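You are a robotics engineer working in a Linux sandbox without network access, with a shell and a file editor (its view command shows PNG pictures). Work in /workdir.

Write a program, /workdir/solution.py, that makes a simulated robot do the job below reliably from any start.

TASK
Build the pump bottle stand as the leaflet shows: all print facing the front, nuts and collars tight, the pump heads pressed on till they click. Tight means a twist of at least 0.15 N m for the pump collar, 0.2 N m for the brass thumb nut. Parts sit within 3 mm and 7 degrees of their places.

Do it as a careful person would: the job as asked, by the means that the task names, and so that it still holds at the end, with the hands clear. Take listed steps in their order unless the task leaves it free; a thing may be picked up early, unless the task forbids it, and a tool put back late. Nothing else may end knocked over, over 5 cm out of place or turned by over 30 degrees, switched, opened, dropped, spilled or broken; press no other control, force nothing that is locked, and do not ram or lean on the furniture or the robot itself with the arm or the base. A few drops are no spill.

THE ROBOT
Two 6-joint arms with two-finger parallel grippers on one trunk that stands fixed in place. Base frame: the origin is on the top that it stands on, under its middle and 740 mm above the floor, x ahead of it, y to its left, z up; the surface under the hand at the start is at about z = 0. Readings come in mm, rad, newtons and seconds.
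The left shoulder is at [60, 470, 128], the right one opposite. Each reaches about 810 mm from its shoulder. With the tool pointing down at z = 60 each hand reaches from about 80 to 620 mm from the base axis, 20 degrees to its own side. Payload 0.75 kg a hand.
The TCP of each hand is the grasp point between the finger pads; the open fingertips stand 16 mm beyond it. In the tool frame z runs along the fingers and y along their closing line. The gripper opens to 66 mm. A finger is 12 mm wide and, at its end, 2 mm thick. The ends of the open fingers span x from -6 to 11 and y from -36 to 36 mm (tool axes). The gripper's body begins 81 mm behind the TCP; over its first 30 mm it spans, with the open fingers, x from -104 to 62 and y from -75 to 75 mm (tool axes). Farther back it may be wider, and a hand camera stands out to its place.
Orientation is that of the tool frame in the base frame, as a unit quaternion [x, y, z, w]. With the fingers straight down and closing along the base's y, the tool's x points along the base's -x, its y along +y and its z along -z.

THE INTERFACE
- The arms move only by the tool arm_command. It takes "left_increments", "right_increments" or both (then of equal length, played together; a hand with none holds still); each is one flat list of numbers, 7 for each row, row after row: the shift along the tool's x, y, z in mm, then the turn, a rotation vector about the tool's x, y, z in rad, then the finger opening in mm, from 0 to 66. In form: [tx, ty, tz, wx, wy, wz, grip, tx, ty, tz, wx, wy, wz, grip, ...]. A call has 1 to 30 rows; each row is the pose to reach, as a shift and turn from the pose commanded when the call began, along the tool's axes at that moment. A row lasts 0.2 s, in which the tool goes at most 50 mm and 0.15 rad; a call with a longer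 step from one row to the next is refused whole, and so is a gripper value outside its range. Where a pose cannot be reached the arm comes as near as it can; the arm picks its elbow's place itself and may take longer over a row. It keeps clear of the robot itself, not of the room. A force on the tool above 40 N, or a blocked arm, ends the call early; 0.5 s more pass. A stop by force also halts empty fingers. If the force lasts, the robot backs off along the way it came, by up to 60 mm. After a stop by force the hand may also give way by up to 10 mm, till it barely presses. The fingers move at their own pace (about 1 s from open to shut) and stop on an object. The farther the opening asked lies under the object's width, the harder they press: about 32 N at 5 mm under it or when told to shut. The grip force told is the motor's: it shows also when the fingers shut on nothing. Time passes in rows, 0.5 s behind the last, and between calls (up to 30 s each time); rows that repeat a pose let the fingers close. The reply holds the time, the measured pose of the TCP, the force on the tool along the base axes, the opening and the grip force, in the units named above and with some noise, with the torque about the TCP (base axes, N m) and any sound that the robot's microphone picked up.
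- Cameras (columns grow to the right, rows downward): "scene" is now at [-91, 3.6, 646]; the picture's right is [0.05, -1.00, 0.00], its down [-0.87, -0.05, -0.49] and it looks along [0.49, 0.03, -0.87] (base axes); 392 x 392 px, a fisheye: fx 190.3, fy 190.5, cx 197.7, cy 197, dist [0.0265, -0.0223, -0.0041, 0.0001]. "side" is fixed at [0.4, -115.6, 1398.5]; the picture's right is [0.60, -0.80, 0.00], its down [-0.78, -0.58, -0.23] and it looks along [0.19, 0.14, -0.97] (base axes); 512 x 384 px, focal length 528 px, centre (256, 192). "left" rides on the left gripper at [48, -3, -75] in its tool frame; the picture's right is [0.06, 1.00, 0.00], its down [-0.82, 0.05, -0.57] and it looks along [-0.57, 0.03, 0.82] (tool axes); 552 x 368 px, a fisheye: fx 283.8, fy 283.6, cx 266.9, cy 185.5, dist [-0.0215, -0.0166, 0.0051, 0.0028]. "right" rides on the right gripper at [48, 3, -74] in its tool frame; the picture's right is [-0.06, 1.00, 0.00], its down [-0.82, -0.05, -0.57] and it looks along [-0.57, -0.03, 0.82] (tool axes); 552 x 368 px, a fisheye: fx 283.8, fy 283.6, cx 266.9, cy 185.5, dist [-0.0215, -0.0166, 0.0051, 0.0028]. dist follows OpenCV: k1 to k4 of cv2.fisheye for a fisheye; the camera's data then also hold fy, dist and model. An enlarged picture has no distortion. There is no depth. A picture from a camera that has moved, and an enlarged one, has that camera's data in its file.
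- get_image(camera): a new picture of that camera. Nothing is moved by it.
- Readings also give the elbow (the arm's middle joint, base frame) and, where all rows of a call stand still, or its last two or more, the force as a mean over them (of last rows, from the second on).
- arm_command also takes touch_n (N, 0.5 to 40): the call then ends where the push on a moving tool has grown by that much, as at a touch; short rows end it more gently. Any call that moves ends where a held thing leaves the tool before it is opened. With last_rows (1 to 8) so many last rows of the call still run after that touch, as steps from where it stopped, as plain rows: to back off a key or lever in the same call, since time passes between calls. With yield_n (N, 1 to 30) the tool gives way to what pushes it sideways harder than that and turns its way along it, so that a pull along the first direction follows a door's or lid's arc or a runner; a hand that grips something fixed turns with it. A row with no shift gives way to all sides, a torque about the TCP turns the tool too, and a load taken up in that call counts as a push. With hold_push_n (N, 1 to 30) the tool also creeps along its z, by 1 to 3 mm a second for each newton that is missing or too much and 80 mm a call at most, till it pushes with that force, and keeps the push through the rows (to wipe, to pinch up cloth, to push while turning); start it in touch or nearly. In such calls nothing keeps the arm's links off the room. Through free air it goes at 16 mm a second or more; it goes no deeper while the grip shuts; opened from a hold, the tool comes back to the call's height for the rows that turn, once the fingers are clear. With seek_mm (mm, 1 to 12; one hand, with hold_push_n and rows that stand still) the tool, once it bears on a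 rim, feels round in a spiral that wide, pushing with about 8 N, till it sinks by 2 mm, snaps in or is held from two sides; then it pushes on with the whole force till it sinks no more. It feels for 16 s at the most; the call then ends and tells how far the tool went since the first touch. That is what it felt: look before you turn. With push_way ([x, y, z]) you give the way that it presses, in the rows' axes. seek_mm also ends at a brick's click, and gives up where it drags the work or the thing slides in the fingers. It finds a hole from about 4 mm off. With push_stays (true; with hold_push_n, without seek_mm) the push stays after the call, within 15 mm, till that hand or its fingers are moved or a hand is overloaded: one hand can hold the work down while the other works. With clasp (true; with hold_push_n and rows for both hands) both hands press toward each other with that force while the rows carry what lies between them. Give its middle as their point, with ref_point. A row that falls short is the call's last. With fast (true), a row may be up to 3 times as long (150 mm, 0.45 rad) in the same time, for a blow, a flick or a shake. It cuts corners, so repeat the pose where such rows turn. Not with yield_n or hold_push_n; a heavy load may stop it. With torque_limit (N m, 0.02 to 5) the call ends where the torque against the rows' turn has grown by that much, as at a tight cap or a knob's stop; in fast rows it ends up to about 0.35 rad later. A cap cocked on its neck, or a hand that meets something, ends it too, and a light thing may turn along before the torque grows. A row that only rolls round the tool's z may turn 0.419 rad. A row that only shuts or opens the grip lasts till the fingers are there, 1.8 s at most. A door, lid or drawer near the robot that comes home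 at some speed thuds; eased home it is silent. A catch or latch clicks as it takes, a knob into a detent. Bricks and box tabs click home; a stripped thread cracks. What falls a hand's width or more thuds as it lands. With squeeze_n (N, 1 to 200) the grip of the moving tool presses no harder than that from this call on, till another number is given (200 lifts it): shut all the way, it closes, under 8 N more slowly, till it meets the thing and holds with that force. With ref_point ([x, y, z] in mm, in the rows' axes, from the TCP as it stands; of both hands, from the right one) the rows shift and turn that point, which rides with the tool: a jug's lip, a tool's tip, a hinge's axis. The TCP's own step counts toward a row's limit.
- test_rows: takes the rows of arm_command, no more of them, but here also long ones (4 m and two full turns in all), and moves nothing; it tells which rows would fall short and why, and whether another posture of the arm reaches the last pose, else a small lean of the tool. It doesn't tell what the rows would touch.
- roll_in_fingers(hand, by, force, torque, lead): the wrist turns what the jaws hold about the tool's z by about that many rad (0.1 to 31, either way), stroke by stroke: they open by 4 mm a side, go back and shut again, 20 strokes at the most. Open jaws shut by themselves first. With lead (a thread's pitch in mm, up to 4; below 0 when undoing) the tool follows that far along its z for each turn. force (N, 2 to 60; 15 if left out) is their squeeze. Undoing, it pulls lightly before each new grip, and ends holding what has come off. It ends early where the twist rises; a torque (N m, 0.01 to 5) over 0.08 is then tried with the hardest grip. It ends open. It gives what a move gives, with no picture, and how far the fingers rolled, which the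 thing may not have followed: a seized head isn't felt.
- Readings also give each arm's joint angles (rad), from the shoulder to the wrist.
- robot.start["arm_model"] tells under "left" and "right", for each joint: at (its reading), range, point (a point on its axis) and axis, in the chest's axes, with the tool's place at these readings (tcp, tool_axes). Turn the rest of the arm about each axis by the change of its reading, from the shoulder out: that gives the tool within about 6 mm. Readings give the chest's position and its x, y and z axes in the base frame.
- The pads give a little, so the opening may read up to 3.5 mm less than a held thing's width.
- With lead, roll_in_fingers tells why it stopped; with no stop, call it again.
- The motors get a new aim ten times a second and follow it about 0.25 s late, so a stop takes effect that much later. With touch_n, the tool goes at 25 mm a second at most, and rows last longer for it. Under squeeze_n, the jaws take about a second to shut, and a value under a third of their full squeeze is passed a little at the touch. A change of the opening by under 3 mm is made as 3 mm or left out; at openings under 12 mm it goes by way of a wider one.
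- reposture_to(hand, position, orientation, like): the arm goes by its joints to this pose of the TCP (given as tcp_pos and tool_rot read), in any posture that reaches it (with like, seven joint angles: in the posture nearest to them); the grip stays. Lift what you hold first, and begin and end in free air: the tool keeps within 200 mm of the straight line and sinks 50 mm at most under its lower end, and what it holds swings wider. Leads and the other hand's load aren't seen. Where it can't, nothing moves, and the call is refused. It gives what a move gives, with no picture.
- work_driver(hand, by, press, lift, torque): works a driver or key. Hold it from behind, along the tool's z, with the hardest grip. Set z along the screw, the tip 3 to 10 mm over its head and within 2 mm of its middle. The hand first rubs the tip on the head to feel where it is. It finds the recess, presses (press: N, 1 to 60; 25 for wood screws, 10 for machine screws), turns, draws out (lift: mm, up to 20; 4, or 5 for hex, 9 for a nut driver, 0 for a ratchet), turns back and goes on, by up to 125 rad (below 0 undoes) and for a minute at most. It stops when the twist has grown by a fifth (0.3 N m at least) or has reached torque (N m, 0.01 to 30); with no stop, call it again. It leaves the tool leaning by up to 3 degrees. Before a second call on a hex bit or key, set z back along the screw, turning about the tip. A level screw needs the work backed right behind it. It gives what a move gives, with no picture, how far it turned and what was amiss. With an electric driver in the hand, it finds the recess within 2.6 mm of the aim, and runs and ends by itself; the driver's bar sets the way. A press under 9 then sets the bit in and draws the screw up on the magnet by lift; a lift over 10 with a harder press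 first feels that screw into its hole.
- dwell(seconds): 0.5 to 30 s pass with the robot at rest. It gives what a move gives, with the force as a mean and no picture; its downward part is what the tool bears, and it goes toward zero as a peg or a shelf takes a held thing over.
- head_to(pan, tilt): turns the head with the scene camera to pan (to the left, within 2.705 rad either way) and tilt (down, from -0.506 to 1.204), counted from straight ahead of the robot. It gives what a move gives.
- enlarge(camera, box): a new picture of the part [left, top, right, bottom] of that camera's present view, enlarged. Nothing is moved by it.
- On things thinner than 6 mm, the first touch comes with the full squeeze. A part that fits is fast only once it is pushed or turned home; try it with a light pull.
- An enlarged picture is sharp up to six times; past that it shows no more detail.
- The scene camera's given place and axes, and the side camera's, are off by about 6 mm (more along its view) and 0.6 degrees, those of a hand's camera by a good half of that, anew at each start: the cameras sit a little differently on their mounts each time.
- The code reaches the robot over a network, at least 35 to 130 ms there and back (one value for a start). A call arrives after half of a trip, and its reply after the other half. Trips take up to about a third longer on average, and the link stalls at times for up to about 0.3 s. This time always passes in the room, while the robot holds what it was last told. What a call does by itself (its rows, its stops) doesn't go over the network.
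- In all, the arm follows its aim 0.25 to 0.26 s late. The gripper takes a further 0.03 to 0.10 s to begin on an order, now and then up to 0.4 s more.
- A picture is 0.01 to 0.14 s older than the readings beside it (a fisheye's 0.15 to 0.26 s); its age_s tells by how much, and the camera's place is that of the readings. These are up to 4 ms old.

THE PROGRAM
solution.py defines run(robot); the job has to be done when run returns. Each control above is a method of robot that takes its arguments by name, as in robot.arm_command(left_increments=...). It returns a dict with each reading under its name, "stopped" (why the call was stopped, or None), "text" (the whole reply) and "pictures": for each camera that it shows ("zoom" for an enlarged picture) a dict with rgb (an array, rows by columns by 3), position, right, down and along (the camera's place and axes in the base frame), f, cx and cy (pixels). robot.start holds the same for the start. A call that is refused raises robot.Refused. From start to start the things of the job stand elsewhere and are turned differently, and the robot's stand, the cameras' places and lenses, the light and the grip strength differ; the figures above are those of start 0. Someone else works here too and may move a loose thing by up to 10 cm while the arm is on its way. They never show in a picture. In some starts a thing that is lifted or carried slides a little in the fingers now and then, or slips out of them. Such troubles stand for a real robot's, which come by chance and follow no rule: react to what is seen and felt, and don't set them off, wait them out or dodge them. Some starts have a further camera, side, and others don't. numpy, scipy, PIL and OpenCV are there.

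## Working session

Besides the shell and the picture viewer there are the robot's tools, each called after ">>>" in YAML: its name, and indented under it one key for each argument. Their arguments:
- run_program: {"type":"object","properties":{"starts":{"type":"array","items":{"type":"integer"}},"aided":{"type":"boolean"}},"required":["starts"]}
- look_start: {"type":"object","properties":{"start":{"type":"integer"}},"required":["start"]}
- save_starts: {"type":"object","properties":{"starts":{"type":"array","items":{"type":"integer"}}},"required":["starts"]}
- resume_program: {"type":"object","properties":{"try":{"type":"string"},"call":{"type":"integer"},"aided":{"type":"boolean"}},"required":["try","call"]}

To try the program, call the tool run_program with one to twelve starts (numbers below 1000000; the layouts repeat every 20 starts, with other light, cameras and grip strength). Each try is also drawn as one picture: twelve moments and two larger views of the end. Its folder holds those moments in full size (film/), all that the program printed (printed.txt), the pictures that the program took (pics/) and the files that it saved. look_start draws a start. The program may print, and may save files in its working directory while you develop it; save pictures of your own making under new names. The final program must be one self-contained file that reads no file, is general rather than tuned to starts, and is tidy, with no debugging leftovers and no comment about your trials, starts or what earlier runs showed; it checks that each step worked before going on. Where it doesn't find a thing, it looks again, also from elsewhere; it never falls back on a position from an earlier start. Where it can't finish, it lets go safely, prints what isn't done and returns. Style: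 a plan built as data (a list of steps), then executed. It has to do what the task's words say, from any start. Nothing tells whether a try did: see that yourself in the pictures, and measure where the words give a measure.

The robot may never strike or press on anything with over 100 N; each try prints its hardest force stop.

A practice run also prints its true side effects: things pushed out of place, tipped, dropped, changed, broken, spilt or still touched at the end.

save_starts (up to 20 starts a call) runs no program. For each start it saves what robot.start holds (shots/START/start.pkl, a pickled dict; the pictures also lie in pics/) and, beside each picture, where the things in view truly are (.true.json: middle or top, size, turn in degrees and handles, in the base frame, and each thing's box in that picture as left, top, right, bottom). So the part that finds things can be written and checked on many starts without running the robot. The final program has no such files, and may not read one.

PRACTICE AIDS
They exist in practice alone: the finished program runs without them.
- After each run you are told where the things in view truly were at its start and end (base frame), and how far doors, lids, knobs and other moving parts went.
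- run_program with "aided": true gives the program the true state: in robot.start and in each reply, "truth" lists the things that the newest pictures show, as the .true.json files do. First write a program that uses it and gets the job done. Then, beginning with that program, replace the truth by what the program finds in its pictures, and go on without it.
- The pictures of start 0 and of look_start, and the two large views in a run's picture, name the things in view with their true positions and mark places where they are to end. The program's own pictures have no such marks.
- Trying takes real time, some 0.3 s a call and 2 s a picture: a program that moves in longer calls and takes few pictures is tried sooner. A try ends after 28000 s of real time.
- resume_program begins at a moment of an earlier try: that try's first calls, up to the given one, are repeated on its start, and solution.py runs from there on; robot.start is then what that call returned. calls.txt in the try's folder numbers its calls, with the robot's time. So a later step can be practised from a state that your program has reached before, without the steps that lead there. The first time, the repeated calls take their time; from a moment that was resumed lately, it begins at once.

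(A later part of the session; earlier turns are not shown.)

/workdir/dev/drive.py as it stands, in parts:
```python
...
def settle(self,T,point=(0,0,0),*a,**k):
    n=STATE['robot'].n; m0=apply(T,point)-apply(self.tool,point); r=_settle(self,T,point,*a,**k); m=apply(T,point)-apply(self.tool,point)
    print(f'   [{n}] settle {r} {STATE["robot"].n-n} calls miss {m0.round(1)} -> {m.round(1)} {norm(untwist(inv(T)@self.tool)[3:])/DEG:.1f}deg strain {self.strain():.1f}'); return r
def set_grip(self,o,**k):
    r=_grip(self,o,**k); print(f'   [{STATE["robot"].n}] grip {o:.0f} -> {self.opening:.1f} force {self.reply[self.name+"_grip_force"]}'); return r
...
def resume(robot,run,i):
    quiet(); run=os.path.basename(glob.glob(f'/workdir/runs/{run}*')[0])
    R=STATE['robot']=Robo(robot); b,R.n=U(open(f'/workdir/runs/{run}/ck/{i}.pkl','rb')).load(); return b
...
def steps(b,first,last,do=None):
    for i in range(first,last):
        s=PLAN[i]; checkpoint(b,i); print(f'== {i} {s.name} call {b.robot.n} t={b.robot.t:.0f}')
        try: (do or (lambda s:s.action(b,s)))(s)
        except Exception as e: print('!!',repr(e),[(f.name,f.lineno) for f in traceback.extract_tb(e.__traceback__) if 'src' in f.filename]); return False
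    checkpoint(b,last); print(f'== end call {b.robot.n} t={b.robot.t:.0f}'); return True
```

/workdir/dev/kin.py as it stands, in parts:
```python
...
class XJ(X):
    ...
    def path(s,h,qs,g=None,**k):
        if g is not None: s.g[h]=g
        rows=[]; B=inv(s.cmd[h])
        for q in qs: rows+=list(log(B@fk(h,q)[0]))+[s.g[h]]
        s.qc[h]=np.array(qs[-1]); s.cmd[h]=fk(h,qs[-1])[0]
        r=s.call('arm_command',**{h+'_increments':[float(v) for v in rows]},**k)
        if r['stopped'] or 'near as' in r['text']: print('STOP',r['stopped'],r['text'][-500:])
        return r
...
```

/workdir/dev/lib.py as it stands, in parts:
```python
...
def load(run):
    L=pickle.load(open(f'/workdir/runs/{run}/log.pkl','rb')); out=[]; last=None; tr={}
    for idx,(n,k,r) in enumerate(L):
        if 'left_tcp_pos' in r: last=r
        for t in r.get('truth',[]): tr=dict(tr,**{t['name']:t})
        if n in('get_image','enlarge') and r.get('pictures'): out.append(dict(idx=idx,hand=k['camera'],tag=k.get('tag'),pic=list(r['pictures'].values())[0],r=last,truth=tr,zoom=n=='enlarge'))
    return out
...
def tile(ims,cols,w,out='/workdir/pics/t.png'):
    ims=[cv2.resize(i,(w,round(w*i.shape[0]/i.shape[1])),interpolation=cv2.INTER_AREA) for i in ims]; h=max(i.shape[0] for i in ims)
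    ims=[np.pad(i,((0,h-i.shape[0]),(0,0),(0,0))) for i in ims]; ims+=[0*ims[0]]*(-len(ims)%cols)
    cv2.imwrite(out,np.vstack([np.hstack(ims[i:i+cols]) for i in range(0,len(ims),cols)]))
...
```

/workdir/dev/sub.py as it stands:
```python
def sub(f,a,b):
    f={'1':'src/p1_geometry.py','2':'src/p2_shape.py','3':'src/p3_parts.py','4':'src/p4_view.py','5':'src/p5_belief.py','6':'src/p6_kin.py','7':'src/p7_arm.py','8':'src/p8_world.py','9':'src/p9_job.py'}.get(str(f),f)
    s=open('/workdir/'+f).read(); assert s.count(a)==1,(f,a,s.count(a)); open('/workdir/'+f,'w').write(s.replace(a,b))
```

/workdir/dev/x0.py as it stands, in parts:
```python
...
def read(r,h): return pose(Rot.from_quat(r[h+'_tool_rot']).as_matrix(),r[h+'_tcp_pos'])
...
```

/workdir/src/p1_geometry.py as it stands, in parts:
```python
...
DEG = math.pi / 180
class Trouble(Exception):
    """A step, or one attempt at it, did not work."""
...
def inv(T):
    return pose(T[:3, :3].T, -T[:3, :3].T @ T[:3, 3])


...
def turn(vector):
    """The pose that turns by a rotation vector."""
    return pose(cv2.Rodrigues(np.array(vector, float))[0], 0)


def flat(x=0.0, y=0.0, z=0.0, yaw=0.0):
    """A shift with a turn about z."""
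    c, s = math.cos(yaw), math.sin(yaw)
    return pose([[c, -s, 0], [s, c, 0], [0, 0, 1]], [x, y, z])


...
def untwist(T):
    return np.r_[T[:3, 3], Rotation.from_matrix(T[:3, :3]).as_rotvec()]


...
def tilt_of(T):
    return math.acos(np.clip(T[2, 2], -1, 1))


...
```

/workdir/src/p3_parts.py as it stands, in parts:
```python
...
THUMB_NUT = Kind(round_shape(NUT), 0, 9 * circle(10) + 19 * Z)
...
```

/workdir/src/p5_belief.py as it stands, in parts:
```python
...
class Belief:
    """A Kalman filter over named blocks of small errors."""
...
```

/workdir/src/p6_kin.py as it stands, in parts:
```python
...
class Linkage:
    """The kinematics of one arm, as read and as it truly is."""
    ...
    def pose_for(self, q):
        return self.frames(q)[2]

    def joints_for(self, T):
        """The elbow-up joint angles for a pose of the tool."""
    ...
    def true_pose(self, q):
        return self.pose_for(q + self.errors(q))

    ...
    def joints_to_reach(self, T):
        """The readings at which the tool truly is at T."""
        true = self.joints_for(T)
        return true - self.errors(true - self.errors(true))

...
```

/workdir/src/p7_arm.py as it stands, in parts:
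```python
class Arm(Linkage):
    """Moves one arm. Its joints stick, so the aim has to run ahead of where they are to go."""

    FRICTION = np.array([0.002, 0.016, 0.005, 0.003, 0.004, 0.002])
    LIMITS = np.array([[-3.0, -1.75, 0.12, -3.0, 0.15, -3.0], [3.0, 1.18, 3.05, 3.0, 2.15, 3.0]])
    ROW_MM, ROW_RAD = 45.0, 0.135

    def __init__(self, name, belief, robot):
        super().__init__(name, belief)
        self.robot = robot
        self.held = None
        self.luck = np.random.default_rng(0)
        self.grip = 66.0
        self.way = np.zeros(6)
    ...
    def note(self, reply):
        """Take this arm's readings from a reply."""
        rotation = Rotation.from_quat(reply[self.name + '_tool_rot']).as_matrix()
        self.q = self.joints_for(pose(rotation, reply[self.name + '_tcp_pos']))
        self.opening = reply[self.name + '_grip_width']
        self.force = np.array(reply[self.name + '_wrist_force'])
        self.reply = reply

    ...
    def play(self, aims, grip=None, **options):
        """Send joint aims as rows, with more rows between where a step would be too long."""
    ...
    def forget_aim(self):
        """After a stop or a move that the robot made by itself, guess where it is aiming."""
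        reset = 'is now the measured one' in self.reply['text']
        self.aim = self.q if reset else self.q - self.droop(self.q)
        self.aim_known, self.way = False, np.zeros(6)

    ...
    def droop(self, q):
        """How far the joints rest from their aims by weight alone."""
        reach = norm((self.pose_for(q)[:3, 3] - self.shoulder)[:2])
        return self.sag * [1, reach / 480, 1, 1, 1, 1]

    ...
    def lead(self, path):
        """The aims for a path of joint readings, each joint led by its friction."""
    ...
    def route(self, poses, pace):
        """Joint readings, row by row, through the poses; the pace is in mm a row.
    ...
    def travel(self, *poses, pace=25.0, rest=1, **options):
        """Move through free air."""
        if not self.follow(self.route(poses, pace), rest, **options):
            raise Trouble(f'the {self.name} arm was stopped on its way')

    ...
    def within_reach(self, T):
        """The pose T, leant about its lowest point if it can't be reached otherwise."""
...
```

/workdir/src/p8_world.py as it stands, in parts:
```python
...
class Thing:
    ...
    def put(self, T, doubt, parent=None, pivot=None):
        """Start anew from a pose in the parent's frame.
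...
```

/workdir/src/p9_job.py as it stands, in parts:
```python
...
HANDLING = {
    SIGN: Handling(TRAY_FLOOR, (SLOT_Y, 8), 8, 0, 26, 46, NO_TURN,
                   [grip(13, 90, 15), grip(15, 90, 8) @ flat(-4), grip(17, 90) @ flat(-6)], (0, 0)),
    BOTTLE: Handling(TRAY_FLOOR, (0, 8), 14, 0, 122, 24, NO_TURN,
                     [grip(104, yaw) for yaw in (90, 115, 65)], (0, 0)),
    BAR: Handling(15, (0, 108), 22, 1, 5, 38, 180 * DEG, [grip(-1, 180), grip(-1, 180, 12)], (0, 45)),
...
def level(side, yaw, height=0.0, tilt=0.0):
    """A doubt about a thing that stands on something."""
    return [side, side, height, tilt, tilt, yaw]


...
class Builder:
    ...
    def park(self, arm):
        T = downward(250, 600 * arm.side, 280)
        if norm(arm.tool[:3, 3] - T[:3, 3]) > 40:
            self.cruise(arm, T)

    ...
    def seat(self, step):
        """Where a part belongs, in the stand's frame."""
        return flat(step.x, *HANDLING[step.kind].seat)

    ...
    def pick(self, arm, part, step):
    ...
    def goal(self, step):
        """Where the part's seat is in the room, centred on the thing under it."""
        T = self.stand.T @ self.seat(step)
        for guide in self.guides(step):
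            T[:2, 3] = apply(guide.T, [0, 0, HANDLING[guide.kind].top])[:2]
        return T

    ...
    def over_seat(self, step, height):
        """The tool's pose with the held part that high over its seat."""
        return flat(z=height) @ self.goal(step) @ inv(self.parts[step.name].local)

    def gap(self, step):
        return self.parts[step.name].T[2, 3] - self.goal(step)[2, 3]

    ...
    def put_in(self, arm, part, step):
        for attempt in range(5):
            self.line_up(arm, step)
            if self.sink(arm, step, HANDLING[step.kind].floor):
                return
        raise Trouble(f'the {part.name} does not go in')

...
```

View /workdir/pics/t.png

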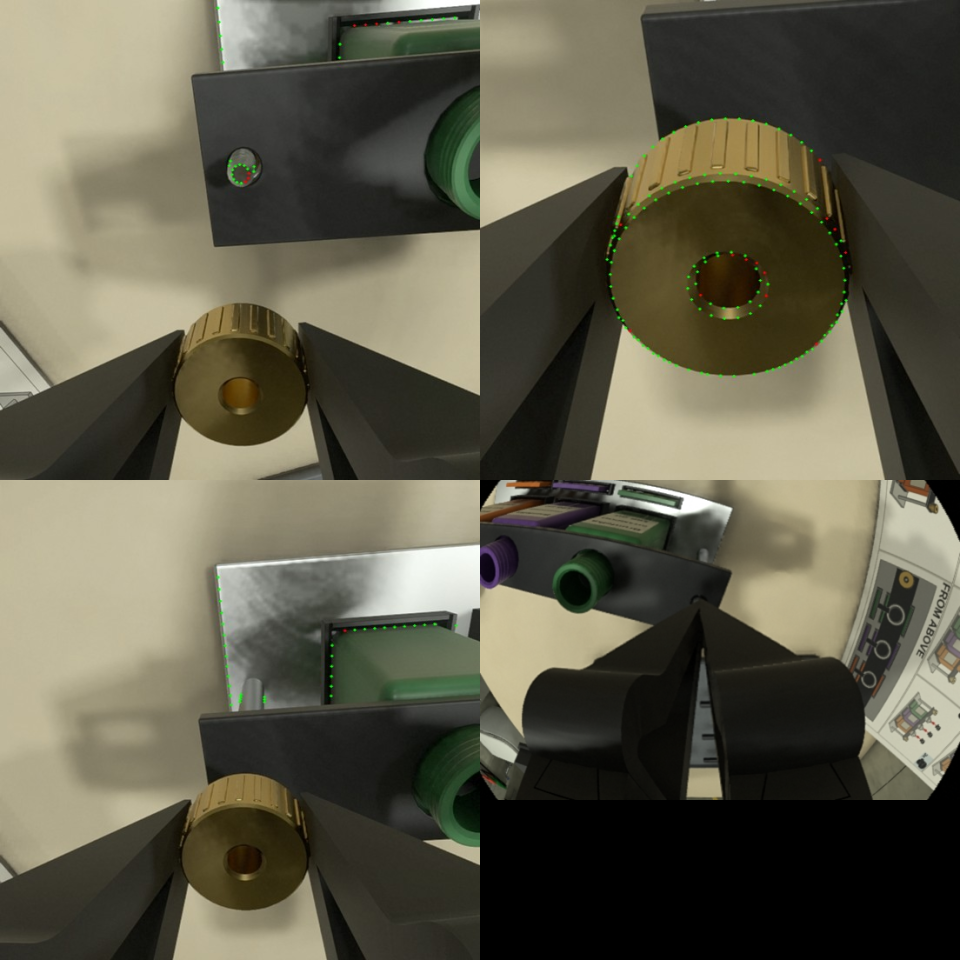

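```bash
cd /workdir; cat > solution.py <<'EOF'
import sys; sys.path.insert(0,'/workdir/dev')
from drive import *
def run(robot):
    b=resume(robot,'026_start108',80); step=PLAN[8]; arm=b.arms['right']; part=arm.held
    def show(tag):
        r=b.robot.enlarge(camera='right',box=[170,100,370,300]); tr=[(t['name'],t['centre'],t['yaw'],t['tilt']) for t in r.get('truth',[]) if 'nut' in t['name']]
        print(tag,(inv(b.goal(step))@part.T)[:3,3],'tilt',round(tilt_of(part.T)/DEG,1),'q5',round(arm.q[5],2),round(arm.aim[5],2),'dq',((arm.aim-arm.q)*1e3).round(),'F',arm.reply.get('right_mean force',arm.force),arm.reply['right_wrist_torque'][2],tr)
    show('start')
    arm.travel(b.over_seat(step,3),pace=3,rest=2,free=False); show('push')
    a0=arm.aim.copy()
    while arm.aim[5]<2.6:
        a=arm.aim.copy(); a[5]=min(a[5]+.7,2.9); arm.play([a,a,a]); show('roll')
    a=arm.aim.copy()
    for up in (10,20,30):
        T=flat(z=up)@arm.pose_for(a); arm.play([arm.joints_for(T)]*3); show(f'pull {up}')
EOF
```

```text
(no output)
```

>>> resume_program:
  try: "026_start108"
  call: 284
  aided: true

```text
start 108: the program ran to its end; ended at 609 s after 19 calls; force stops 0; side effects: stand nut1 is still touched; picture: runs/027_start108/film.png
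truly, at the start (base frame, mm): bottle stand middle [331.0, 15.0, 62.0], turned -143.0 degrees; shampoo bottle middle [388.0, 331.0, 65.0], turned 111.0 degrees; shampoo sign middle [231.0, 257.0, 17.0], turned -89.0 degrees; pump body middle [440.0, -200.0, 72.0], turned -90.0 degrees; conditioner bottle middle [417.0, 225.0, 65.0], turned -33.0 degrees; conditioner sign middle [230.0, 397.0, 17.0], turned -89.0 degrees; pump body middle [440.0, -270.0, 72.0], turned -90.0 degrees; body wash bottle middle [405.0, 413.0, 65.0], turned -89.0 degrees; body wash sign middle [231.0, 327.0, 17.0], turned -89.0 degrees; pump body middle [440.0, -340.0, 72.0], turned -90.0 degrees; locking bar middle [306.0, 328.0, 18.0], turned -89.0 degrees; pump collar middle [305.0, -200.0, 13.0], turned -90.0 degrees; pump head middle [364.0, -200.0, 17.0], turned -90.0 degrees; pump collar middle [305.0, -270.0, 13.0], turned -90.0 degrees; pump head middle [364.0, -270.0, 17.0], turned -90.0 degrees; pump collar middle [305.0, -340.0, 13.0], turned -90.0 degrees
truly, at the end (base frame, mm): bottle stand middle [236.0, 9.0, 67.0], turned 162.0 degrees; shampoo bottle middle [294.0, -10.0, 77.0], turned 162.0 degrees; shampoo sign middle [308.0, 25.0, 29.0], turned 162.0 degrees; pump body middle [440.0, -200.0, 72.0], turned -90.0 degrees; conditioner bottle middle [235.0, 9.0, 74.0], turned 162.0 degrees; conditioner sign middle [249.0, 45.0, 26.0], turned 162.0 degrees; pump body middle [440.0, -270.0, 72.0], turned -90.0 degrees; body wash bottle middle [177.0, 28.0, 72.0], turned 162.0 degrees; body wash sign middle [190.0, 64.0, 24.0], turned 162.0 degrees; pump body middle [440.0, -340.0, 72.0], turned -90.0 degrees; locking bar middle [234.0, 10.0, 116.0], turned -18.0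 degrees; pump collar middle [305.0, -200.0, 13.0], turned -90.0 degrees; pump head middle [364.0, -200.0, 17.0], turned -90.0 degrees; pump collar middle [305.0, -270.0, 13.0], turned -90.0 degrees; pump head middle [364.0, -270.0, 17.0], turned -90.0 degrees; pump collar middle [305.0, -340.0, 13.0], turned -90.0 degrees
```

```bash
cd /workdir; d=$(ls -d runs/* | tail -1); cut -c1-300 $d/log.txt; tail -5 $d/printed.txt
```

```text
start [-0.46  0.74  9.21] tilt 0.5 q5 -0.28 -0.28 dq [  1. -39.   0.  -1.  -5.   2.] F [-2.2 -2.9 -7.2] -0.03 []
push [-0.53 -0.31  5.11] tilt 0.6 q5 -0.28 -0.27 dq [ 1. -9.  0. -8. -1.  4.] F [-6.98, -8.48, -0.88] -0.06 []
roll [-0.87  0.    4.63] tilt 0.5 q5 0.42 0.43 dq [  0. -11.   1.  -1.  -3.   8.] F [-0.78, -0.38, 4.73] 0.06 []
roll [-1.36  0.66  4.74] tilt 0.6 q5 1.12 1.13 dq [  1. -10.  -0.   3.  -6.   6.] F [-0.54, -1.83, 6.37] 0.07 []
roll [-1.17  0.62  4.83] tilt 0.6 q5 1.82 1.83 dq [  1. -10.   0.   2. -11.   8.] F [-2.0, -3.49, 8.4] 0.06 []
roll [-0.78  0.4   4.51] tilt 0.8 q5 2.52 2.53 dq [  1.  -9.  -3.  -1. -11.  12.] F [-6.51, -9.6, 4.46] 0.07 []
roll [-0.35  0.57  4.4 ] tilt 0.6 q5 2.9 2.9 dq [ -1.  -9.  -2.  -1. -13.   3.] F [-6.89, -10.23, 4.09] 0.08 []
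pull 10 [-0.42  0.85  4.26] tilt 0.2 q5 2.9 2.9 dq [  0. -22. -14.  -2.  -4.   4.] F [-16.21, -24.61, -12.97] 0.05 []
pull 20 [1.18 0.65 7.38] tilt 0.7 q5 2.9 2.9 dq [ -3. -27. -27.  -1.   6.   2.] F [-17.98, -24.8, -18.73] 0.06 []
pull 30 [ 3.62 -0.47 14.73] tilt 0.9 q5 2.9 2.9 dq [ -7. -30. -31.  -3.   9.   2.] F [-19.21, -24.03, -21.24] 0.03 []
```

```bash
cd /workdir; cat > solution.py <<'EOF'
import sys; sys.path.insert(0,'/workdir/dev')
from drive import *
def run(robot):
    b=resume(robot,'026_start108',80); step=PLAN[8]; arm=b.arms['right']; part=arm.held; L=[]
    def show(tag):
        L.append((arm.q,arm.aim,arm.reply.get('right_mean force',arm.force),arm.reply['right_wrist_torque']))
        print(tag,(inv(b.goal(step))@part.T)[:3,3],'tilt',round(tilt_of(part.T)/DEG,1),'q5',round(arm.q[5],2),'dq',((arm.aim-arm.q)*1e3).round(),'F',L[-1][2],L[-1][3],'grip',arm.opening)
    show('start')
    for h in (3,-3,-9):
        arm.travel(b.over_seat(step,h),pace=3,rest=2,free=False); show('push')
    a=arm.aim.copy(); a[5]=2.9; arm.play([a,a,a]); show('roll')
    arm.play([arm.q-arm.droop(arm.q)]*3); show('neutral')
    pickle.dump(L,open('L.pkl','wb'))
    for i in range(2):
        r=b.robot.roll_in_fingers(hand='right',by=31,force=15,torque=0.3,lead=1.0); arm.note(r); show('rif'); print(r.keys())
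    b.robot.get_image(camera='right')
    arm.forget_aim(); arm.grip=arm.opening; arm.held=None
    arm.travel(arm.within_reach(flat(z=40)@arm.tool),pace=6,rest=2); show('up'); b.robot.get_image(camera='right')
EOF
```

```text
(no output)
```

>>> resume_program:
  try: "026_start108"
  call: 284

```text
start 108: the program crashed; ended at 664 s after 9 calls; force stops 1, the hardest at 40 N; side effects: stand nut1 is still touched; stand nut1 does not stay where it was left; picture: runs/028_start108/film.png
truly, at the start (base frame, mm): bottle stand middle [331.0, 15.0, 62.0], turned -143.0 degrees; shampoo bottle middle [388.0, 331.0, 65.0], turned 111.0 degrees; shampoo sign middle [231.0, 257.0, 17.0], turned -89.0 degrees; pump body middle [440.0, -200.0, 72.0], turned -90.0 degrees; conditioner bottle middle [417.0, 225.0, 65.0], turned -33.0 degrees; conditioner sign middle [230.0, 397.0, 17.0], turned -89.0 degrees; pump body middle [440.0, -270.0, 72.0], turned -90.0 degrees; body wash bottle middle [405.0, 413.0, 65.0], turned -89.0 degrees; body wash sign middle [231.0, 327.0, 17.0], turned -89.0 degrees; pump body middle [440.0, -340.0, 72.0], turned -90.0 degrees; locking bar middle [306.0, 328.0, 18.0], turned -89.0 degrees; pump collar middle [305.0, -200.0, 13.0], turned -90.0 degrees; pump head middle [364.0, -200.0, 17.0], turned -90.0 degrees; pump collar middle [305.0, -270.0, 13.0], turned -90.0 degrees; pump head middle [364.0, -270.0, 17.0], turned -90.0 degrees; pump collar middle [305.0, -340.0, 13.0], turned -90.0 degrees
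truly, at the end (base frame, mm): bottle stand middle [237.0, 7.0, 72.0], turned 161.0 degrees; shampoo bottle middle [295.0, -13.0, 83.0], turned 161.0 degrees; shampoo sign middle [311.0, 21.0, 35.0], turned 161.0 degrees; pump body middle [440.0, -200.0, 72.0], turned -90.0 degrees; conditioner bottle middle [237.0, 7.0, 79.0], turned 161.0 degrees; conditioner sign middle [252.0, 42.0, 31.0], turned 161.0 degrees; pump body middle [440.0, -270.0, 72.0], turned -90.0 degrees; body wash bottle middle [178.0, 27.0, 74.0], turned 161.0 degrees; body wash sign middle [194.0, 62.0, 26.0], turned 161.0 degrees; pump body middle [440.0, -340.0, 72.0], turned -90.0 degrees; locking bar middle [234.0, 8.0, 120.0], turned -19.0 degrees; pump collar middle [305.0, -200.0, 13.0], turned -90.0 degrees; pump collar middle [305.0, -270.0, 13.0], turned -90.0 degrees; pump head middle [364.0, -270.0, 17.0], turned -90.0 degrees; pump collar middle [305.0, -340.0, 13.0], turned -90.0 degrees; pump head middle [364.0, -340.0, 17.0], turned -90.0 degrees
Traceback (most recent call last):
  File "solution.py", line 18, in run
    arm.travel(arm.within_reach(flat(z=40)@arm.tool),pace=6,rest=2); show('up'); b.robot.get_image(camera='right')
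    ~~~~~~~~~~^^^^^^^^^^^^^^^^^^^^^^^^^^^^^^^^^^^^^^^^^^^^^^^^^^^^^
  File "/workdir/src/p7_arm.py", line 131, in travel
    raise Trouble(f'the {self.name} arm was stopped on its way')
lib.Trouble: the right arm was stopped on its way
```

```bash
cd /workdir; d=$(ls -d runs/* | tail -1); cut -c1-500 $d/log.txt; tail -5 $d/printed.txt; cat > dev/k3.py <<'EOF'
import sys; sys.path.insert(0,'/workdir/dev')
from lib import *
L=pickle.load(open(sys.argv[1]+'/L.pkl','rb')); A=Linkage('right',Belief()); T=[];D=[]
for q,a,F,M in L:
    P=A.pose_for(q); J=np.array([np.r_[(A.pose_for(q+1e-5*e)-P)[:3,3]/1e3,untwist(A.pose_for(q+1e-5*e)@inv(P))[3:]]/1e-5 for e in np.eye(6)])
    T.append(J@np.r_[F,M]); D.append(a-q)
T=np.array(T);D=np.array(D)
for j in range(6): c=np.polyfit(D[:,j],T[:,j],1); print(j,c,'res',(T[:,j]-np.polyval(c,D[:,j])).std().round(3),'span',np.ptp(D[:,j]).round(3))
EOF
python3 dev/k3.py $d
```

```text
start [-0.46  0.74  9.21] tilt 0.5 q5 -0.28 dq [  1. -39.   0.  -1.  -5.   2.] F [-2.2 -2.9 -7.2] [0.26, -0.19, -0.03] grip 23.6
push [-0.29 -0.48  5.03] tilt 0.7 q5 -0.28 dq [ 0. -8. -3. -7.  3.  3.] F [-5.72, -6.44, -1.73] [-0.18, 0.22, 0.0] grip 23.6
push [-0.35 -0.56  4.96] tilt 0.9 q5 -0.27 dq [ -0.  -4.  11.  -6. -11.   1.] F [4.92, 8.13, 13.42] [-0.22, 0.32, 0.04] grip 23.6
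push [-0.42 -0.76  4.92] tilt 1.4 q5 -0.27 dq [ -1.   4.  17.  -5. -16.   1.] F [-4.7, -6.19, 11.79] [0.21, -0.01, -0.01] grip 23.6
roll [-0.63  0.31  2.85] tilt 1.6 q5 2.89 dq [ -0.   8.   3.  -1. -18.   7.] F [-6.03, -8.25, 11.07] [0.21, -0.12, 0.04] grip 23.6
neutral [-0.7   0.5   2.86] tilt 1.6 q5 2.89 dq [  0. -33.   2.   0.  -6.   1.] F [8.48, 12.59, 4.74] [-0.19, 0.15, -0.01] grip 23.6
   [290] roll_in_fingers stopped=the arm has no room for the strokes: fingers rolled: 0.052 | strokes: 3 | stopped: the arm has no room for the strokes
rif [-0.11  0.53  1.79] tilt 1.7 q5 3.06 dq [   5.  -32.   -3.  -14.   -1. -167.] F [ 8.9 17.2  9. ] [-0.42, 0.08, 0.01] grip 23.9
dict_keys(['stopped', 'text', 'time_s', 'left_tcp_pos', 'left_tool_rot', 'left_wrist_force', 'left_wrist_torque', 'left_grip_width', 'left_grip_force', 'left_joint angles', 'left_elbow', 'right_tcp_pos', 'right_tool_rot', 'right_wrist_force', 'right_wrist_torque', 'right_grip_width', 'right_grip_force', 'right_joint angles', 'right_elbow', 'chest position', 'chest axes', 'head pan, tilt', 'fingers rolled', 'strokes', 'pictures'])
   [291] roll_in_fingers stopped=the arm has no room for the strokes: fingers rolled: 0.244 | strokes: 3 | stopped: the arm has no room for the strokes
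rif [-0.61  3.02 -0.67] tilt 1.3 q5 2.92 dq [  7. -31. -13. -14.  -2. -25.] F [-5.9 -7.5  0.3] [0.26, -0.28, 0.02] grip 23.9
dict_keys(['stopped', 'text', 'time_s', 'left_tcp_pos', 'left_tool_rot', 'left_wrist_force', 'left_wrist_torque', 'left_grip_width', 'left_grip_force', 'left_joint angles', 'left_elbow', 'right_tcp_pos', 'right_tool_rot', 'right_wrist_force', 'right_wrist_torque', 'right_grip_width', 'right_grip_force', 'right_joint angles', 'right_elbow', 'chest position', 'chest axes', 'head pan, tilt', 'fingers rolled', 'strokes', 'pictures'])
   [293] arm_command stopped=stopped in row 9 (right hand): the force on the tool passed its limit at 40 N (the readings are from after the stop); the commanded pose is now the measured one: right joints allow a turn about the tool's z of: [0.0, -5.934] | stops so far: 1, the hardest at 40 N | stopped in row 9 (right hand): the force on the tool passed its limit at 40 N (the readings are from after the stop); the commanded pose is now the measured one
    arm.travel(arm.within_reach(flat(z=40)@arm.tool),pace=6,rest=2); show('up'); b.robot.get_image(camera='right')
    ~~~~~~~~~~^^^^^^^^^^^^^^^^^^^^^^^^^^^^^^^^^^^^^^^^^^^^^^^^^^^^^
  File "/workdir/src/p7_arm.py", line 131, in travel
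    raise Trouble(f'the {self.name} arm was stopped on its way')
lib.Trouble: the right arm was stopped on its way
0 [-101.55    0.23] res 0.204 span 0.002
1 [-168.83   -4.84] res 2.534 span 0.047
2 [-280.46    0.04] res 2.38 span 0.02
3 [-40.06   0.05] res 0.052 span 0.007
4 [-27.51  -0.04] res 1.77 span 0.021
5 [-7.36  0.01] res 0.019 span 0.006
```

```bash
cd /workdir; PYTHONPATH=dev python3 - <<'EOF'
from sub import sub
sub(7,'''    def lead(self, path):
        """The aims for a path of joint readings, each joint led by its friction."""
''','''    def lead(self, path, down=False):
        """The aims for a path of joint readings, each joint led by its friction.

        With down, the shoulder and the elbow are led downward whichever way they go.
        """
''')
sub(7,'''            passed = np.where(moved, q, passed)
''','''            self.way[1:3] = 1 if down else self.way[1:3]
            passed = np.where(moved, q, passed)
''')
sub(7,"aims = self.lead(path)\n        return","aims = self.lead(path, down=True)\n        return")
sub(7,'''    def lowest(self''','''    def lower(self, T, pace=2.5):
        """Go down to T, or lean on what is in the way."""
        aims = self.lead(self.route([T], pace), down=True)
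        if not self.play(aims + aims[-1:]):
            raise Trouble(f'the {self.name} arm was stopped on its way down')

    def relax(self):
        """Aim at where the tool is, so that it presses on nothing."""
        self.way = np.zeros(6)
        self.play([self.q - self.droop(self.q)] * 2)

    def roll_to(self, angle):
        """Turn the wrist alone."""
        count = math.ceil(abs(angle - self.aim[5]) / self.ROW_RAD) + 1
        return self.play(np.linspace(self.aim, [*self.aim[:5], angle], count + 1)[1:])

    def lowest(self''')
sub(9,"arm.travel(self.over_seat(step, aim), pace=2.5, free=False)","arm.lower(self.over_seat(step, aim))")
sub(9,"11, 9, 22, 25","11, 5, 22, 25")
sub(9,'''    def let_go(self''','''    def screw_down(self, arm, step):
        """Start the thread under a light push, then roll the part till it is tight."""
        part = arm.held
        arm.lower(self.over_seat(step, self.gap(step) - 6))
        arm.roll_to(2.8)
        print('   started', (inv(self.goal(step)) @ part.T)[:3, 3])
        arm.relax()
        arm.set_grip(arm.opening + 9)
        arm.roll_to(-1.4)
        for _ in range(3):
            arm.note(self.robot.roll_in_fingers(hand=arm.name, by=31, force=15, torque=0.3, lead=1.0))
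            print('   rolled', (inv(self.goal(step)) @ part.T)[:3, 3], arm.opening, arm.q[5], arm.reply['right_wrist_torque'])
            if arm.reply['stopped']:
                break
        arm.forget_aim()

    def let_go(self''')
EOF
cat > solution.py <<'EOF'
import sys; sys.path.insert(0,'/workdir/dev')
from drive import *
def run(robot):
    b=resume(robot,'026_start108',8)
    def do(step):
        arm,part=b.arms['right'],b.parts[step.name]; b.park(b.arms['left']); b.pick(arm,part,step); b.put_in(arm,part,step)
        b.screw_down(arm,step); b.let_go(arm,part,step)
    steps(b,8,10,do) and steps(b,10,13)
EOF
```

```text
(no output)
```

>>> resume_program:
  try: "026_start108"
  call: 261

```text
start 108: the program ran to its end; ended at 644 s after 33 calls; force stops 0; side effects: none; picture: runs/029_start108/film.png
truly, at the start (base frame, mm): bottle stand middle [331.0, 15.0, 62.0], turned -143.0 degrees; shampoo bottle middle [388.0, 331.0, 65.0], turned 111.0 degrees; shampoo sign middle [231.0, 257.0, 17.0], turned -89.0 degrees; pump body middle [440.0, -200.0, 72.0], turned -90.0 degrees; conditioner bottle middle [417.0, 225.0, 65.0], turned -33.0 degrees; conditioner sign middle [230.0, 397.0, 17.0], turned -89.0 degrees; pump body middle [440.0, -270.0, 72.0], turned -90.0 degrees; body wash bottle middle [405.0, 413.0, 65.0], turned -89.0 degrees; body wash sign middle [231.0, 327.0, 17.0], turned -89.0 degrees; pump body middle [440.0, -340.0, 72.0], turned -90.0 degrees; locking bar middle [306.0, 328.0, 18.0], turned -89.0 degrees; pump collar middle [305.0, -200.0, 13.0], turned -90.0 degrees; pump head middle [364.0, -200.0, 17.0], turned -90.0 degrees; pump collar middle [305.0, -270.0, 13.0], turned -90.0 degrees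; pump head middle [364.0, -270.0, 17.0], turned -90.0 degrees; pump collar middle [305.0, -340.0, 13.0], turned -90.0 degrees
truly, at the end (base frame, mm): bottle stand middle [236.0, 8.0, 62.0], turned 162.0 degrees; shampoo bottle middle [295.0, -11.0, 69.0], turned 162.0 degrees; shampoo sign middle [308.0, 24.0, 21.0], turned 162.0 degrees; pump body middle [440.0, -200.0, 72.0], turned -90.0 degrees; conditioner bottle middle [236.0, 8.0, 69.0], turned 161.0 degrees; conditioner sign middle [248.0, 44.0, 21.0], turned 161.0 degrees; pump body middle [440.0, -270.0, 72.0], turned -90.0 degrees; body wash bottle middle [178.0, 27.0, 69.0], turned 162.0 degrees; body wash sign middle [190.0, 64.0, 21.0], turned 162.0 degrees; pump body middle [440.0, -340.0, 72.0], turned -90.0 degrees; locking bar middle [237.0, 8.0, 111.0], turned -18.0 degrees; pump collar middle [305.0, -200.0, 13.0], turned -90.0 degrees; pump head middle [364.0, -200.0, 17.0], turned -90.0 degrees; pump collar middle [305.0, -270.0, 13.0], turned -90.0 degrees; pump head middle [364.0, -270.0, 17.0], turned -90.0 degrees; pump collar middle [305.0, -340.0, 13.0], turned -90.0 degrees
```

```bash
cd /workdir; d=$(ls -d runs/* | tail -1); grep -v "held): ok" $d/log.txt | cut -c1-400; tail -5 $d/printed.txt
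```

```text
== 8 left thumb nut call 261 t=0
   [266] see left thumb nut: ok 0.96 s3.4 d=[ 6.5 -1.3 -0.8] [-0.1  0.  -0.2]
   [268] see left thumb nut: ok 0.98 s0.6 d=[-0.4  0.  -0.1] [-0.   0.1 -0. ]
   [268] settle True 1 calls miss [1.5 1.  3.1] -> [-0.2  0.7  2.9] 0.2deg strain 1.9
   [270] settle True 3 calls miss [-2.9 -1.1  0.9] -> [0.8 1.1 0.4] 0.3deg strain 2.6
   [274] grip 0 -> 23.6 force 26.0
   [280] see stand: ok 0.86 s1.9 d=[0.1 2.  0. ] [ 0.1 -0.1  0.1]
   [280] see locking bar: ok 0.96 s1.4 d=[-0.3  0.3  0.1] [0.8 0.  0.1]
   [283] see stand: ok 1.00 s0.5 d=[-0.4 -0.1  0.1] [-0.  0. -0.]
   [283] see locking bar: ok 0.82 s2.1 d=[0.  0.1 0.4] [0.5 0.1 0.2]
   [283] settle True 2 calls miss [ 0.5 -0.9  1.1] -> [0.3 0.6 1.9] 0.3deg strain 2.2
   wriggled 4 [-0.22 -1.31  5.06] [ 7.  12.9 12.4]
   started [-0.47  0.56  4.16]
   [290] grip 33 -> 32.3 force 0.0
   [293] roll_in_fingers stopped=the arm has no room for the strokes: fingers rolled: 4.067 | strokes: 5 | stopped: the arm has no room for the strokes
   rolled [0.08 1.   2.82] 23.9 3.06334811871462 [-0.31, 0.18, -0.06]
   [294] grip 36 -> 35.7 force 0.1
!! Trouble('the right arm can not reach there') [('let_go', 361), ('within_reach', 169)]
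```

```bash
cd /workdir; cat > solution.py <<'EOF'
import sys; sys.path.insert(0,'/workdir/dev')
from drive import *
def run(robot):
    b=resume(robot,'029_start108',8); arm=b.arms['right']; arm.note(robot.start); arm.grip=33
    print(robot.start['text'][-900:])
    def rif(**k):
        q=arm.q; t=arm.reply['time_s']; r=b.robot.roll_in_fingers(hand='right',**k); arm.note(r); print(k,'q',q,'->',arm.q,r['right_joint angles'],'dt',round(r['time_s']-t,1),'open',arm.opening,r['right_tcp_pos'])
    def back(a):
        T=turn(Z*(a-arm.q[5])); n=int(abs(a-arm.q[5])/.3)+1
        r=b.robot.arm_command(right_increments=[v for i in range(1,n+1) for v in (0,0,0,0,0,(a-arm.q[5])*i/n,33)]); arm.note(r); print('back',arm.q,r['right_tcp_pos'],[l for l in r['text'].split('\n') if 'allow' in l or 'reach' in l])
    rif(by=1.0,lead=1.0); back(-1.4)
    rif(by=3.5,lead=1.0); back(-1.4)
    rif(by=5.0); back(-2.6)
    rif(by=5.0,lead=1.0); back(0)
EOF
```

```text
(no output)
```

>>> resume_program:
  try: "029_start108"
  call: 292

```text
start 108: the program ran to its end; ended at 680 s after 8 calls; force stops 0; side effects: none; picture: runs/030_start108/film.png
truly, at the start (base frame, mm): bottle stand middle [331.0, 15.0, 62.0], turned -143.0 degrees; shampoo bottle middle [388.0, 331.0, 65.0], turned 111.0 degrees; shampoo sign middle [231.0, 257.0, 17.0], turned -89.0 degrees; pump body middle [440.0, -200.0, 72.0], turned -90.0 degrees; conditioner bottle middle [417.0, 225.0, 65.0], turned -33.0 degrees; conditioner sign middle [230.0, 397.0, 17.0], turned -89.0 degrees; pump body middle [440.0, -270.0, 72.0], turned -90.0 degrees; body wash bottle middle [405.0, 413.0, 65.0], turned -89.0 degrees; body wash sign middle [231.0, 327.0, 17.0], turned -89.0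 degrees; pump body middle [440.0, -340.0, 72.0], turned -90.0 degrees; locking bar middle [306.0, 328.0, 18.0], turned -89.0 degrees; pump collar middle [305.0, -200.0, 13.0], turned -90.0 degrees; pump head middle [364.0, -200.0, 17.0], turned -90.0 degrees; pump collar middle [305.0, -270.0, 13.0], turned -90.0 degrees; pump head middle [364.0, -270.0, 17.0], turned -90.0 degrees; pump collar middle [305.0, -340.0, 13.0], turned -90.0 degrees
truly, at the end (base frame, mm): bottle stand middle [237.0, 7.0, 62.0], turned 161.0 degrees; shampoo bottle middle [295.0, -12.0, 69.0], turned 161.0 degrees; shampoo sign middle [308.0, 23.0, 21.0], turned 161.0 degrees; pump body middle [440.0, -200.0, 72.0], turned -90.0 degrees; conditioner bottle middle [236.0, 8.0, 69.0], turned 161.0 degrees; conditioner sign middle [248.0, 44.0, 21.0], turned 161.0 degrees; pump body middle [440.0, -270.0, 72.0], turned -90.0 degrees; body wash bottle middle [178.0, 27.0, 69.0], turned 161.0 degrees; body wash sign middle [190.0, 64.0, 21.0], turned 161.0 degrees; pump body middle [440.0, -340.0, 72.0], turned -90.0 degrees; locking bar middle [237.0, 8.0, 111.0], turned -18.0 degrees; pump collar middle [305.0, -200.0, 13.0], turned -90.0 degrees; pump head middle [364.0, -200.0, 17.0], turned -90.0 degrees; pump collar middle [305.0, -270.0, 13.0], turned -90.0 degrees; pump head middle [364.0, -270.0, 17.0], turned -90.0 degrees; pump collar middle [305.0, -340.0, 13.0], turned -90.0 degrees
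```

```bash
cd /workdir; d=$(ls -d runs/* | tail -1); grep -v "held): ok" $d/log.txt | cut -c1-400; tail -5 $d/printed.txt; sed -n 286,294p runs/029_start108/calls.txt
```

```text
time_s: 612.4
left_tcp_pos: [245.0, 589.1, 283.7]
left_tool_rot: [-0.017, 0.999, -0.037, 0.013]
left_wrist_force: [1.7, 1.5, 1.6]
left_wrist_torque: [0.01, 0.05, 0.06]
left_grip_width: 49.0
left_grip_force: 0.0
left_joint angles: [-0.641, -0.428, 0.0, 1.808, 0.077, 1.785, -0.592]
left_elbow: [2.9, 428.0, 425.9]
right_tcp_pos: [350.6, -33.7, 141.1]
right_tool_rot: [0.926, -0.376, -0.013, -0.002]
right_wrist_force: [-1.9, -2.9, -2.8]
right_wrist_torque: [0.17, -0.24, -0.01]
right_grip_width: 32.3
right_grip_force: 0.2
right_joint angles: [0.974, 0.628, 0.0, 0.925, 0.026, 1.59, -1.396]
right_elbow: [186.0, -283.9, 335.9]
right joints allow a turn about the tool's z of: [4.363, -1.571]
chest position: [-0.0, -0.0, 127.8]
chest axes: [[1.0, 0.0, 0.0], [0.0, 1.0, 0.0], [0.0, 0.0, 1.0]]
head pan, tilt: [0.002, 1.0]
   [262] roll_in_fingers stopped=None: fingers rolled: 0.995 | strokes: 1
{'by': 1.0, 'lead': 1.0} q [ 0.97  0.63  0.93  0.03  1.59 -1.4 ] -> [ 0.97  0.63  0.93  0.03  1.59 -0.4 ] [0.974, 0.63, 0.0, 0.923, 0.026, 1.595, -0.405] dt 6.7 open 37.6 [349.8, -34.1, 141.3]
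back [ 0.97  0.63  0.92  0.03  1.59 -1.39] [350.1, -33.4, 141.5] ["right joints allow a turn about the tool's z of: [4.363, -1.571]"]
   [264] roll_in_fingers stopped=None: fingers rolled: 3.491 | strokes: 2
{'by': 3.5, 'lead': 1.0} q [ 0.97  0.63  0.92  0.03  1.59 -1.39] -> [0.97 0.63 0.93 0.03 1.59 2.1 ] [0.974, 0.628, 0.0, 0.925, 0.028, 1.593, 2.1] dt 8.9 open 37.6 [349.7, -34.0, 141.2]
back [ 0.97  0.63  0.94  0.03  1.58 -1.39] [350.1, -33.8, 139.2] ["right joints allow a turn about the tool's z of: [4.363, -1.571]"]
   [266] roll_in_fingers stopped=the arm has no room for the strokes: fingers rolled: 4.363 | strokes: 5 | stopped: the arm has no room for the strokes
{'by': 5.0} q [ 0.97  0.63  0.94  0.03  1.58 -1.39] -> [0.97 0.63 0.93 0.03 1.59 3.03] [0.974, 0.632, 0.0, 0.93, 0.026, 1.59, 3.033] dt 30.4 open 24.3 [349.5, -34.4, 137.6]
back [ 0.97  0.63  0.93  0.03  1.59 -2.59] [350.0, -34.0, 138.0] ["right joints allow a turn about the tool's z of: [5.585, -0.349]"]
   [268] roll_in_fingers stopped=None: fingers rolled: 4.992 | strokes: 2
{'by': 5.0, 'lead': 1.0} q [ 0.97  0.63  0.93  0.03  1.59 -2.59] -> [0.97 0.63 0.93 0.03 1.59 2.41] [0.974, 0.632, 0.0, 0.93, 0.031, 1.59, 2.405] dt 9.3 open 37.6 [348.9, -34.0, 137.9]
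back [0.97 0.63 0.92 0.03 1.6  0.01] [349.4, -34.3, 141.2] ["right joints allow a turn about the tool's z of: [2.967, -2.967]"]
286 595.3 s arm_command
287 596.7 s arm_command
288 602.1 s arm_command
289 603.0 s arm_command
290 604.6 s arm_command
291 611.2 s arm_command
292 612.4 s arm_command
293 642.2 s roll_in_fingers
294 643.6 s arm_command
```

```bash
cd /workdir; PYTHONPATH=dev python3 - <<'EOF'
from sub import sub
s=open('src/p9_job.py').read()
a=s.index('        arm.relax()\n        arm.set_grip(arm.opening + 9)'); b=s.index('    def let_go(')
s=s[:a]+'''        arm.relax()
        arm.set_grip(how.width + 12)
        arm.held = None
        part.put(self.seat(step), level(0.5, 0, 4, 1), self.stand)
        facing = arm.joints_to_reach(self.goal(step) @ how.grips[0])
        facing[5] = -arm.STROKE / 2
        for _ in range(14):
            arm.roll_to(facing[5])
            arm.settle(arm.true_pose(facing), side=1.2, height=1.5, angle=1.5 * DEG)
            reply = arm.stroke(0.3 if step.kind is THUMB_NUT else 0.24)
            print('   rolled', reply['fingers rolled'], (inv(self.goal(step)) @ arm.tool)[:3, 3], arm.opening, arm.q[5], arm.reply['right_wrist_torque'])
            if reply['stopped']:
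                break
        arm.set_grip(how.width + 12)
        arm.roll_to(0.0)

'''+s[b:]
s=s.replace('''        part = arm.held
        arm.lower(self.over_seat(step, self.gap''','''        part, how = arm.held, HANDLING[step.kind]
        arm.lower(self.over_seat(step, self.gap''')
open('src/p9_job.py','w').write(s)
sub(7,'''    def lowest(self''','''    def stroke(self, torque):
        """Grip, turn the wrist forward through its range or up to that torque, and open."""
        reply = self.robot.roll_in_fingers(hand=self.name, by=self.STROKE, force=15, torque=torque)
        self.note(reply)
        self.aim, self.aim_known, self.grip = np.r_[self.aim[:5], self.q[5]], False, self.opening
        return reply

    def lowest(self''')
sub(7,"ROW_MM, ROW_RAD = 45.0, 0.135","ROW_MM, ROW_RAD, STROKE = 45.0, 0.135, 5.4")
EOF
```

```text
(no output)
```

```bash
cd /workdir; cat > solution.py <<'EOF'
import sys; sys.path.insert(0,'/workdir/dev')
from drive import *
def run(robot):
    b=resume(robot,'026_start108',8)
    def do(step):
        arm,part=b.arms['right'],b.parts[step.name]; b.park(b.arms['left']); b.pick(arm,part,step); b.put_in(arm,part,step)
        b.screw_down(arm,step); b.let_go(arm,part,step)
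    steps(b,8,10,do) and steps(b,10,13)
EOF
```

```text
(no output)
```

>>> resume_program:
  try: "026_start108"
  call: 261

```text
start 108: the program ran to its end; ended at 829 s after 108 calls; force stops 0; side effects: stand nut0 is still touched; picture: runs/031_start108/film.png
truly, at the start (base frame, mm): bottle stand middle [331.0, 15.0, 62.0], turned -143.0 degrees; shampoo bottle middle [388.0, 331.0, 65.0], turned 111.0 degrees; shampoo sign middle [231.0, 257.0, 17.0], turned -89.0 degrees; pump body middle [440.0, -200.0, 72.0], turned -90.0 degrees; conditioner bottle middle [417.0, 225.0, 65.0], turned -33.0 degrees; conditioner sign middle [230.0, 397.0, 17.0], turned -89.0 degrees; pump body middle [440.0, -270.0, 72.0], turned -90.0 degrees; body wash bottle middle [405.0, 413.0, 65.0], turned -89.0 degrees; body wash sign middle [231.0, 327.0, 17.0], turned -89.0 degrees; pump body middle [440.0, -340.0, 72.0], turned -90.0 degrees; locking bar middle [306.0, 328.0, 18.0], turned -89.0 degrees; pump collar middle [305.0, -200.0, 13.0], turned -90.0 degrees; pump head middle [364.0, -200.0, 17.0], turned -90.0 degrees; pump collar middle [305.0, -270.0, 13.0], turned -90.0 degrees; pump head middle [364.0, -270.0, 17.0], turned -90.0 degrees; pump collar middle [305.0, -340.0, 13.0], turned -90.0 degrees
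truly, at the end (base frame, mm): bottle stand middle [242.0, 12.0, 62.0], turned 164.0 degrees; shampoo bottle middle [301.0, -5.0, 69.0], turned 164.0 degrees; shampoo sign middle [312.0, 31.0, 21.0], turned 164.0 degrees; pump body middle [440.0, -200.0, 72.0], turned -90.0 degrees; conditioner bottle middle [242.0, 12.0, 69.0], turned 164.0 degrees; conditioner sign middle [253.0, 48.0, 21.0], turned 164.0 degrees; pump body middle [440.0, -270.0, 72.0], turned -90.0 degrees; body wash bottle middle [183.0, 29.0, 69.0], turned 164.0 degrees; body wash sign middle [193.0, 66.0, 21.0], turned 164.0 degrees; pump body middle [440.0, -340.0, 72.0], turned -90.0 degrees; locking bar middle [243.0, 13.0, 111.0], turned -16.0 degrees; pump collar middle [305.0, -200.0, 13.0], turned -90.0 degrees; pump head middle [364.0, -200.0, 17.0], turned -90.0 degrees; pump collar middle [305.0, -270.0, 13.0], turned -90.0 degrees; pump head middle [364.0, -270.0, 17.0], turned -90.0 degrees; pump collar middle [305.0, -340.0, 13.0], turned -90.0 degrees
```

```bash
cd /workdir; d=$(ls -d runs/* | tail -1); grep -vE "held\): ok|stopped=None|settle True [0-3] |grip [0-9]+ " $d/log.txt | cut -c1-300 | tail -n +8; tail -5 $d/printed.txt
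```

```text
   [282] settle True 6 calls miss [ 1.1 -1.4  2.2] -> [-0.9 -0.1  0.4] 0.2deg strain 1.3
   wriggled 4 [-0.63 -0.09  4.61] [4.5 5.  6.6]
   started [-0.66  0.94  3.67]
   rolled 5.393 [-1.17  0.87 22.46] 38.0 2.69142515083966 [0.32, -0.14, 0.03]
   [300] settle True 8 calls miss [-1.4  0.4 -1.5] -> [ 0.4 -0.6  0.3] 0.1deg strain 4.1
   rolled 5.393 [-0.43 -0.57 21.14] 37.6 2.6984847015065823 [0.18, -0.26, 0.01]
   rolled 5.393 [-0.26  2.13 22.94] 37.6 2.7007530125176276 [-0.29, 0.1, 0.04]
   rolled 5.393 [-0.06 -0.65 20.18] 37.6 2.700445301276556 [-0.1, 0.08, -0.04]
   rolled 5.393 [ 0.92 -1.39 25.34] 37.6 2.6999999073683747 [-0.33, 0.11, 0.04]
   [327] settle True 5 calls miss [ 0.2 -3.3 -6.2] -> [-1.3 -0.1 -1.7] 0.5deg strain 8.9
   rolled 5.393 [-0.42 -2.09 25.78] 37.6 2.703434616169685 [-0.21, 0.28, 0.05]
   [335] settle True 4 calls miss [-0.9 -2.8 -6.1] -> [-0.1  1.   0.4] 0.1deg strain 13.1
   rolled 5.393 [-1.66  0.14 28.45] 37.6 2.698894764147027 [0.26, -0.29, 0.02]
   [342] settle False 5 calls miss [-0.9 -0.6 -7.1] -> [-0.1 -0.2  1.8] 0.1deg strain 14.6
   [348] roll_in_fingers stopped=the grip shut on nothing: fingers rolled: 1.414 | strokes: 2 | stopped: the grip shut on nothing
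   rolled 1.414 [-16.82  13.09  13.34] 0.0 -0.6155063709095939 [-0.27, 0.16, 0.02]
   [353] see left thumb nut: FAIL 0.41 s2.5 d=[-1.8  0.2  1. ] [ 1.1 -2.7 -0. ]
   seated False [0. 0. 0.] 0.0 0.0
== 9 right thumb nut call 353 t=807
   [358] see right thumb nut: ok 0.98 s2.1 d=[ 2.8 -0.9 -0.9] [-0.1  0.1 -0. ]
   [360] see right thumb nut: ok 1.00 s1.4 d=[-0.4  0.2  0.4] [-0.  0. -0.]
   [369] see stand: FAIL 0.39 s2.0 d=[ 0.2  0.4 -0.5] [ 0.  -0.   0.4]
   [369] see locking bar: FAIL 0.44 s2.0 d=[-1.4 -0.7 -0.1] [-0.1  0.2  0.1]
!! Lost('the stand is not seen') [('put_in', 335), ('line_up', 307)]
```

```bash
cd /workdir; ls runs/031_start108/film; sed -n '/\[28[4-9]\]/,/\[353\]/p' runs/031_start108/log.txt | grep -E "settle|grip" | cut -c1-120; python3 - <<'EOF'
import sys; sys.path.insert(0,'dev')
from lib import *
r='runs/031_start108'
ims=[cv2.imread(f) for n in('0353',) for f in sorted(glob.glob(f'{r}/ov/{n}*'))[:1]]
fs=sorted(glob.glob(r+'/film/*')); print(cv2.imread(fs[0]).shape)
ims+=[cv2.imread(fs[i]) for i in (6,8,9)]
tile(ims,2,560)
EOF
```

```text
00_555s.png
01_585s.png
02_585s.png
03_617s.png
04_655s.png
05_655s.png
06_698s.png
07_698s.png
08_742s.png
09_800s.png
10_800s.png
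11_829s.png
(400, 640, 3)
```

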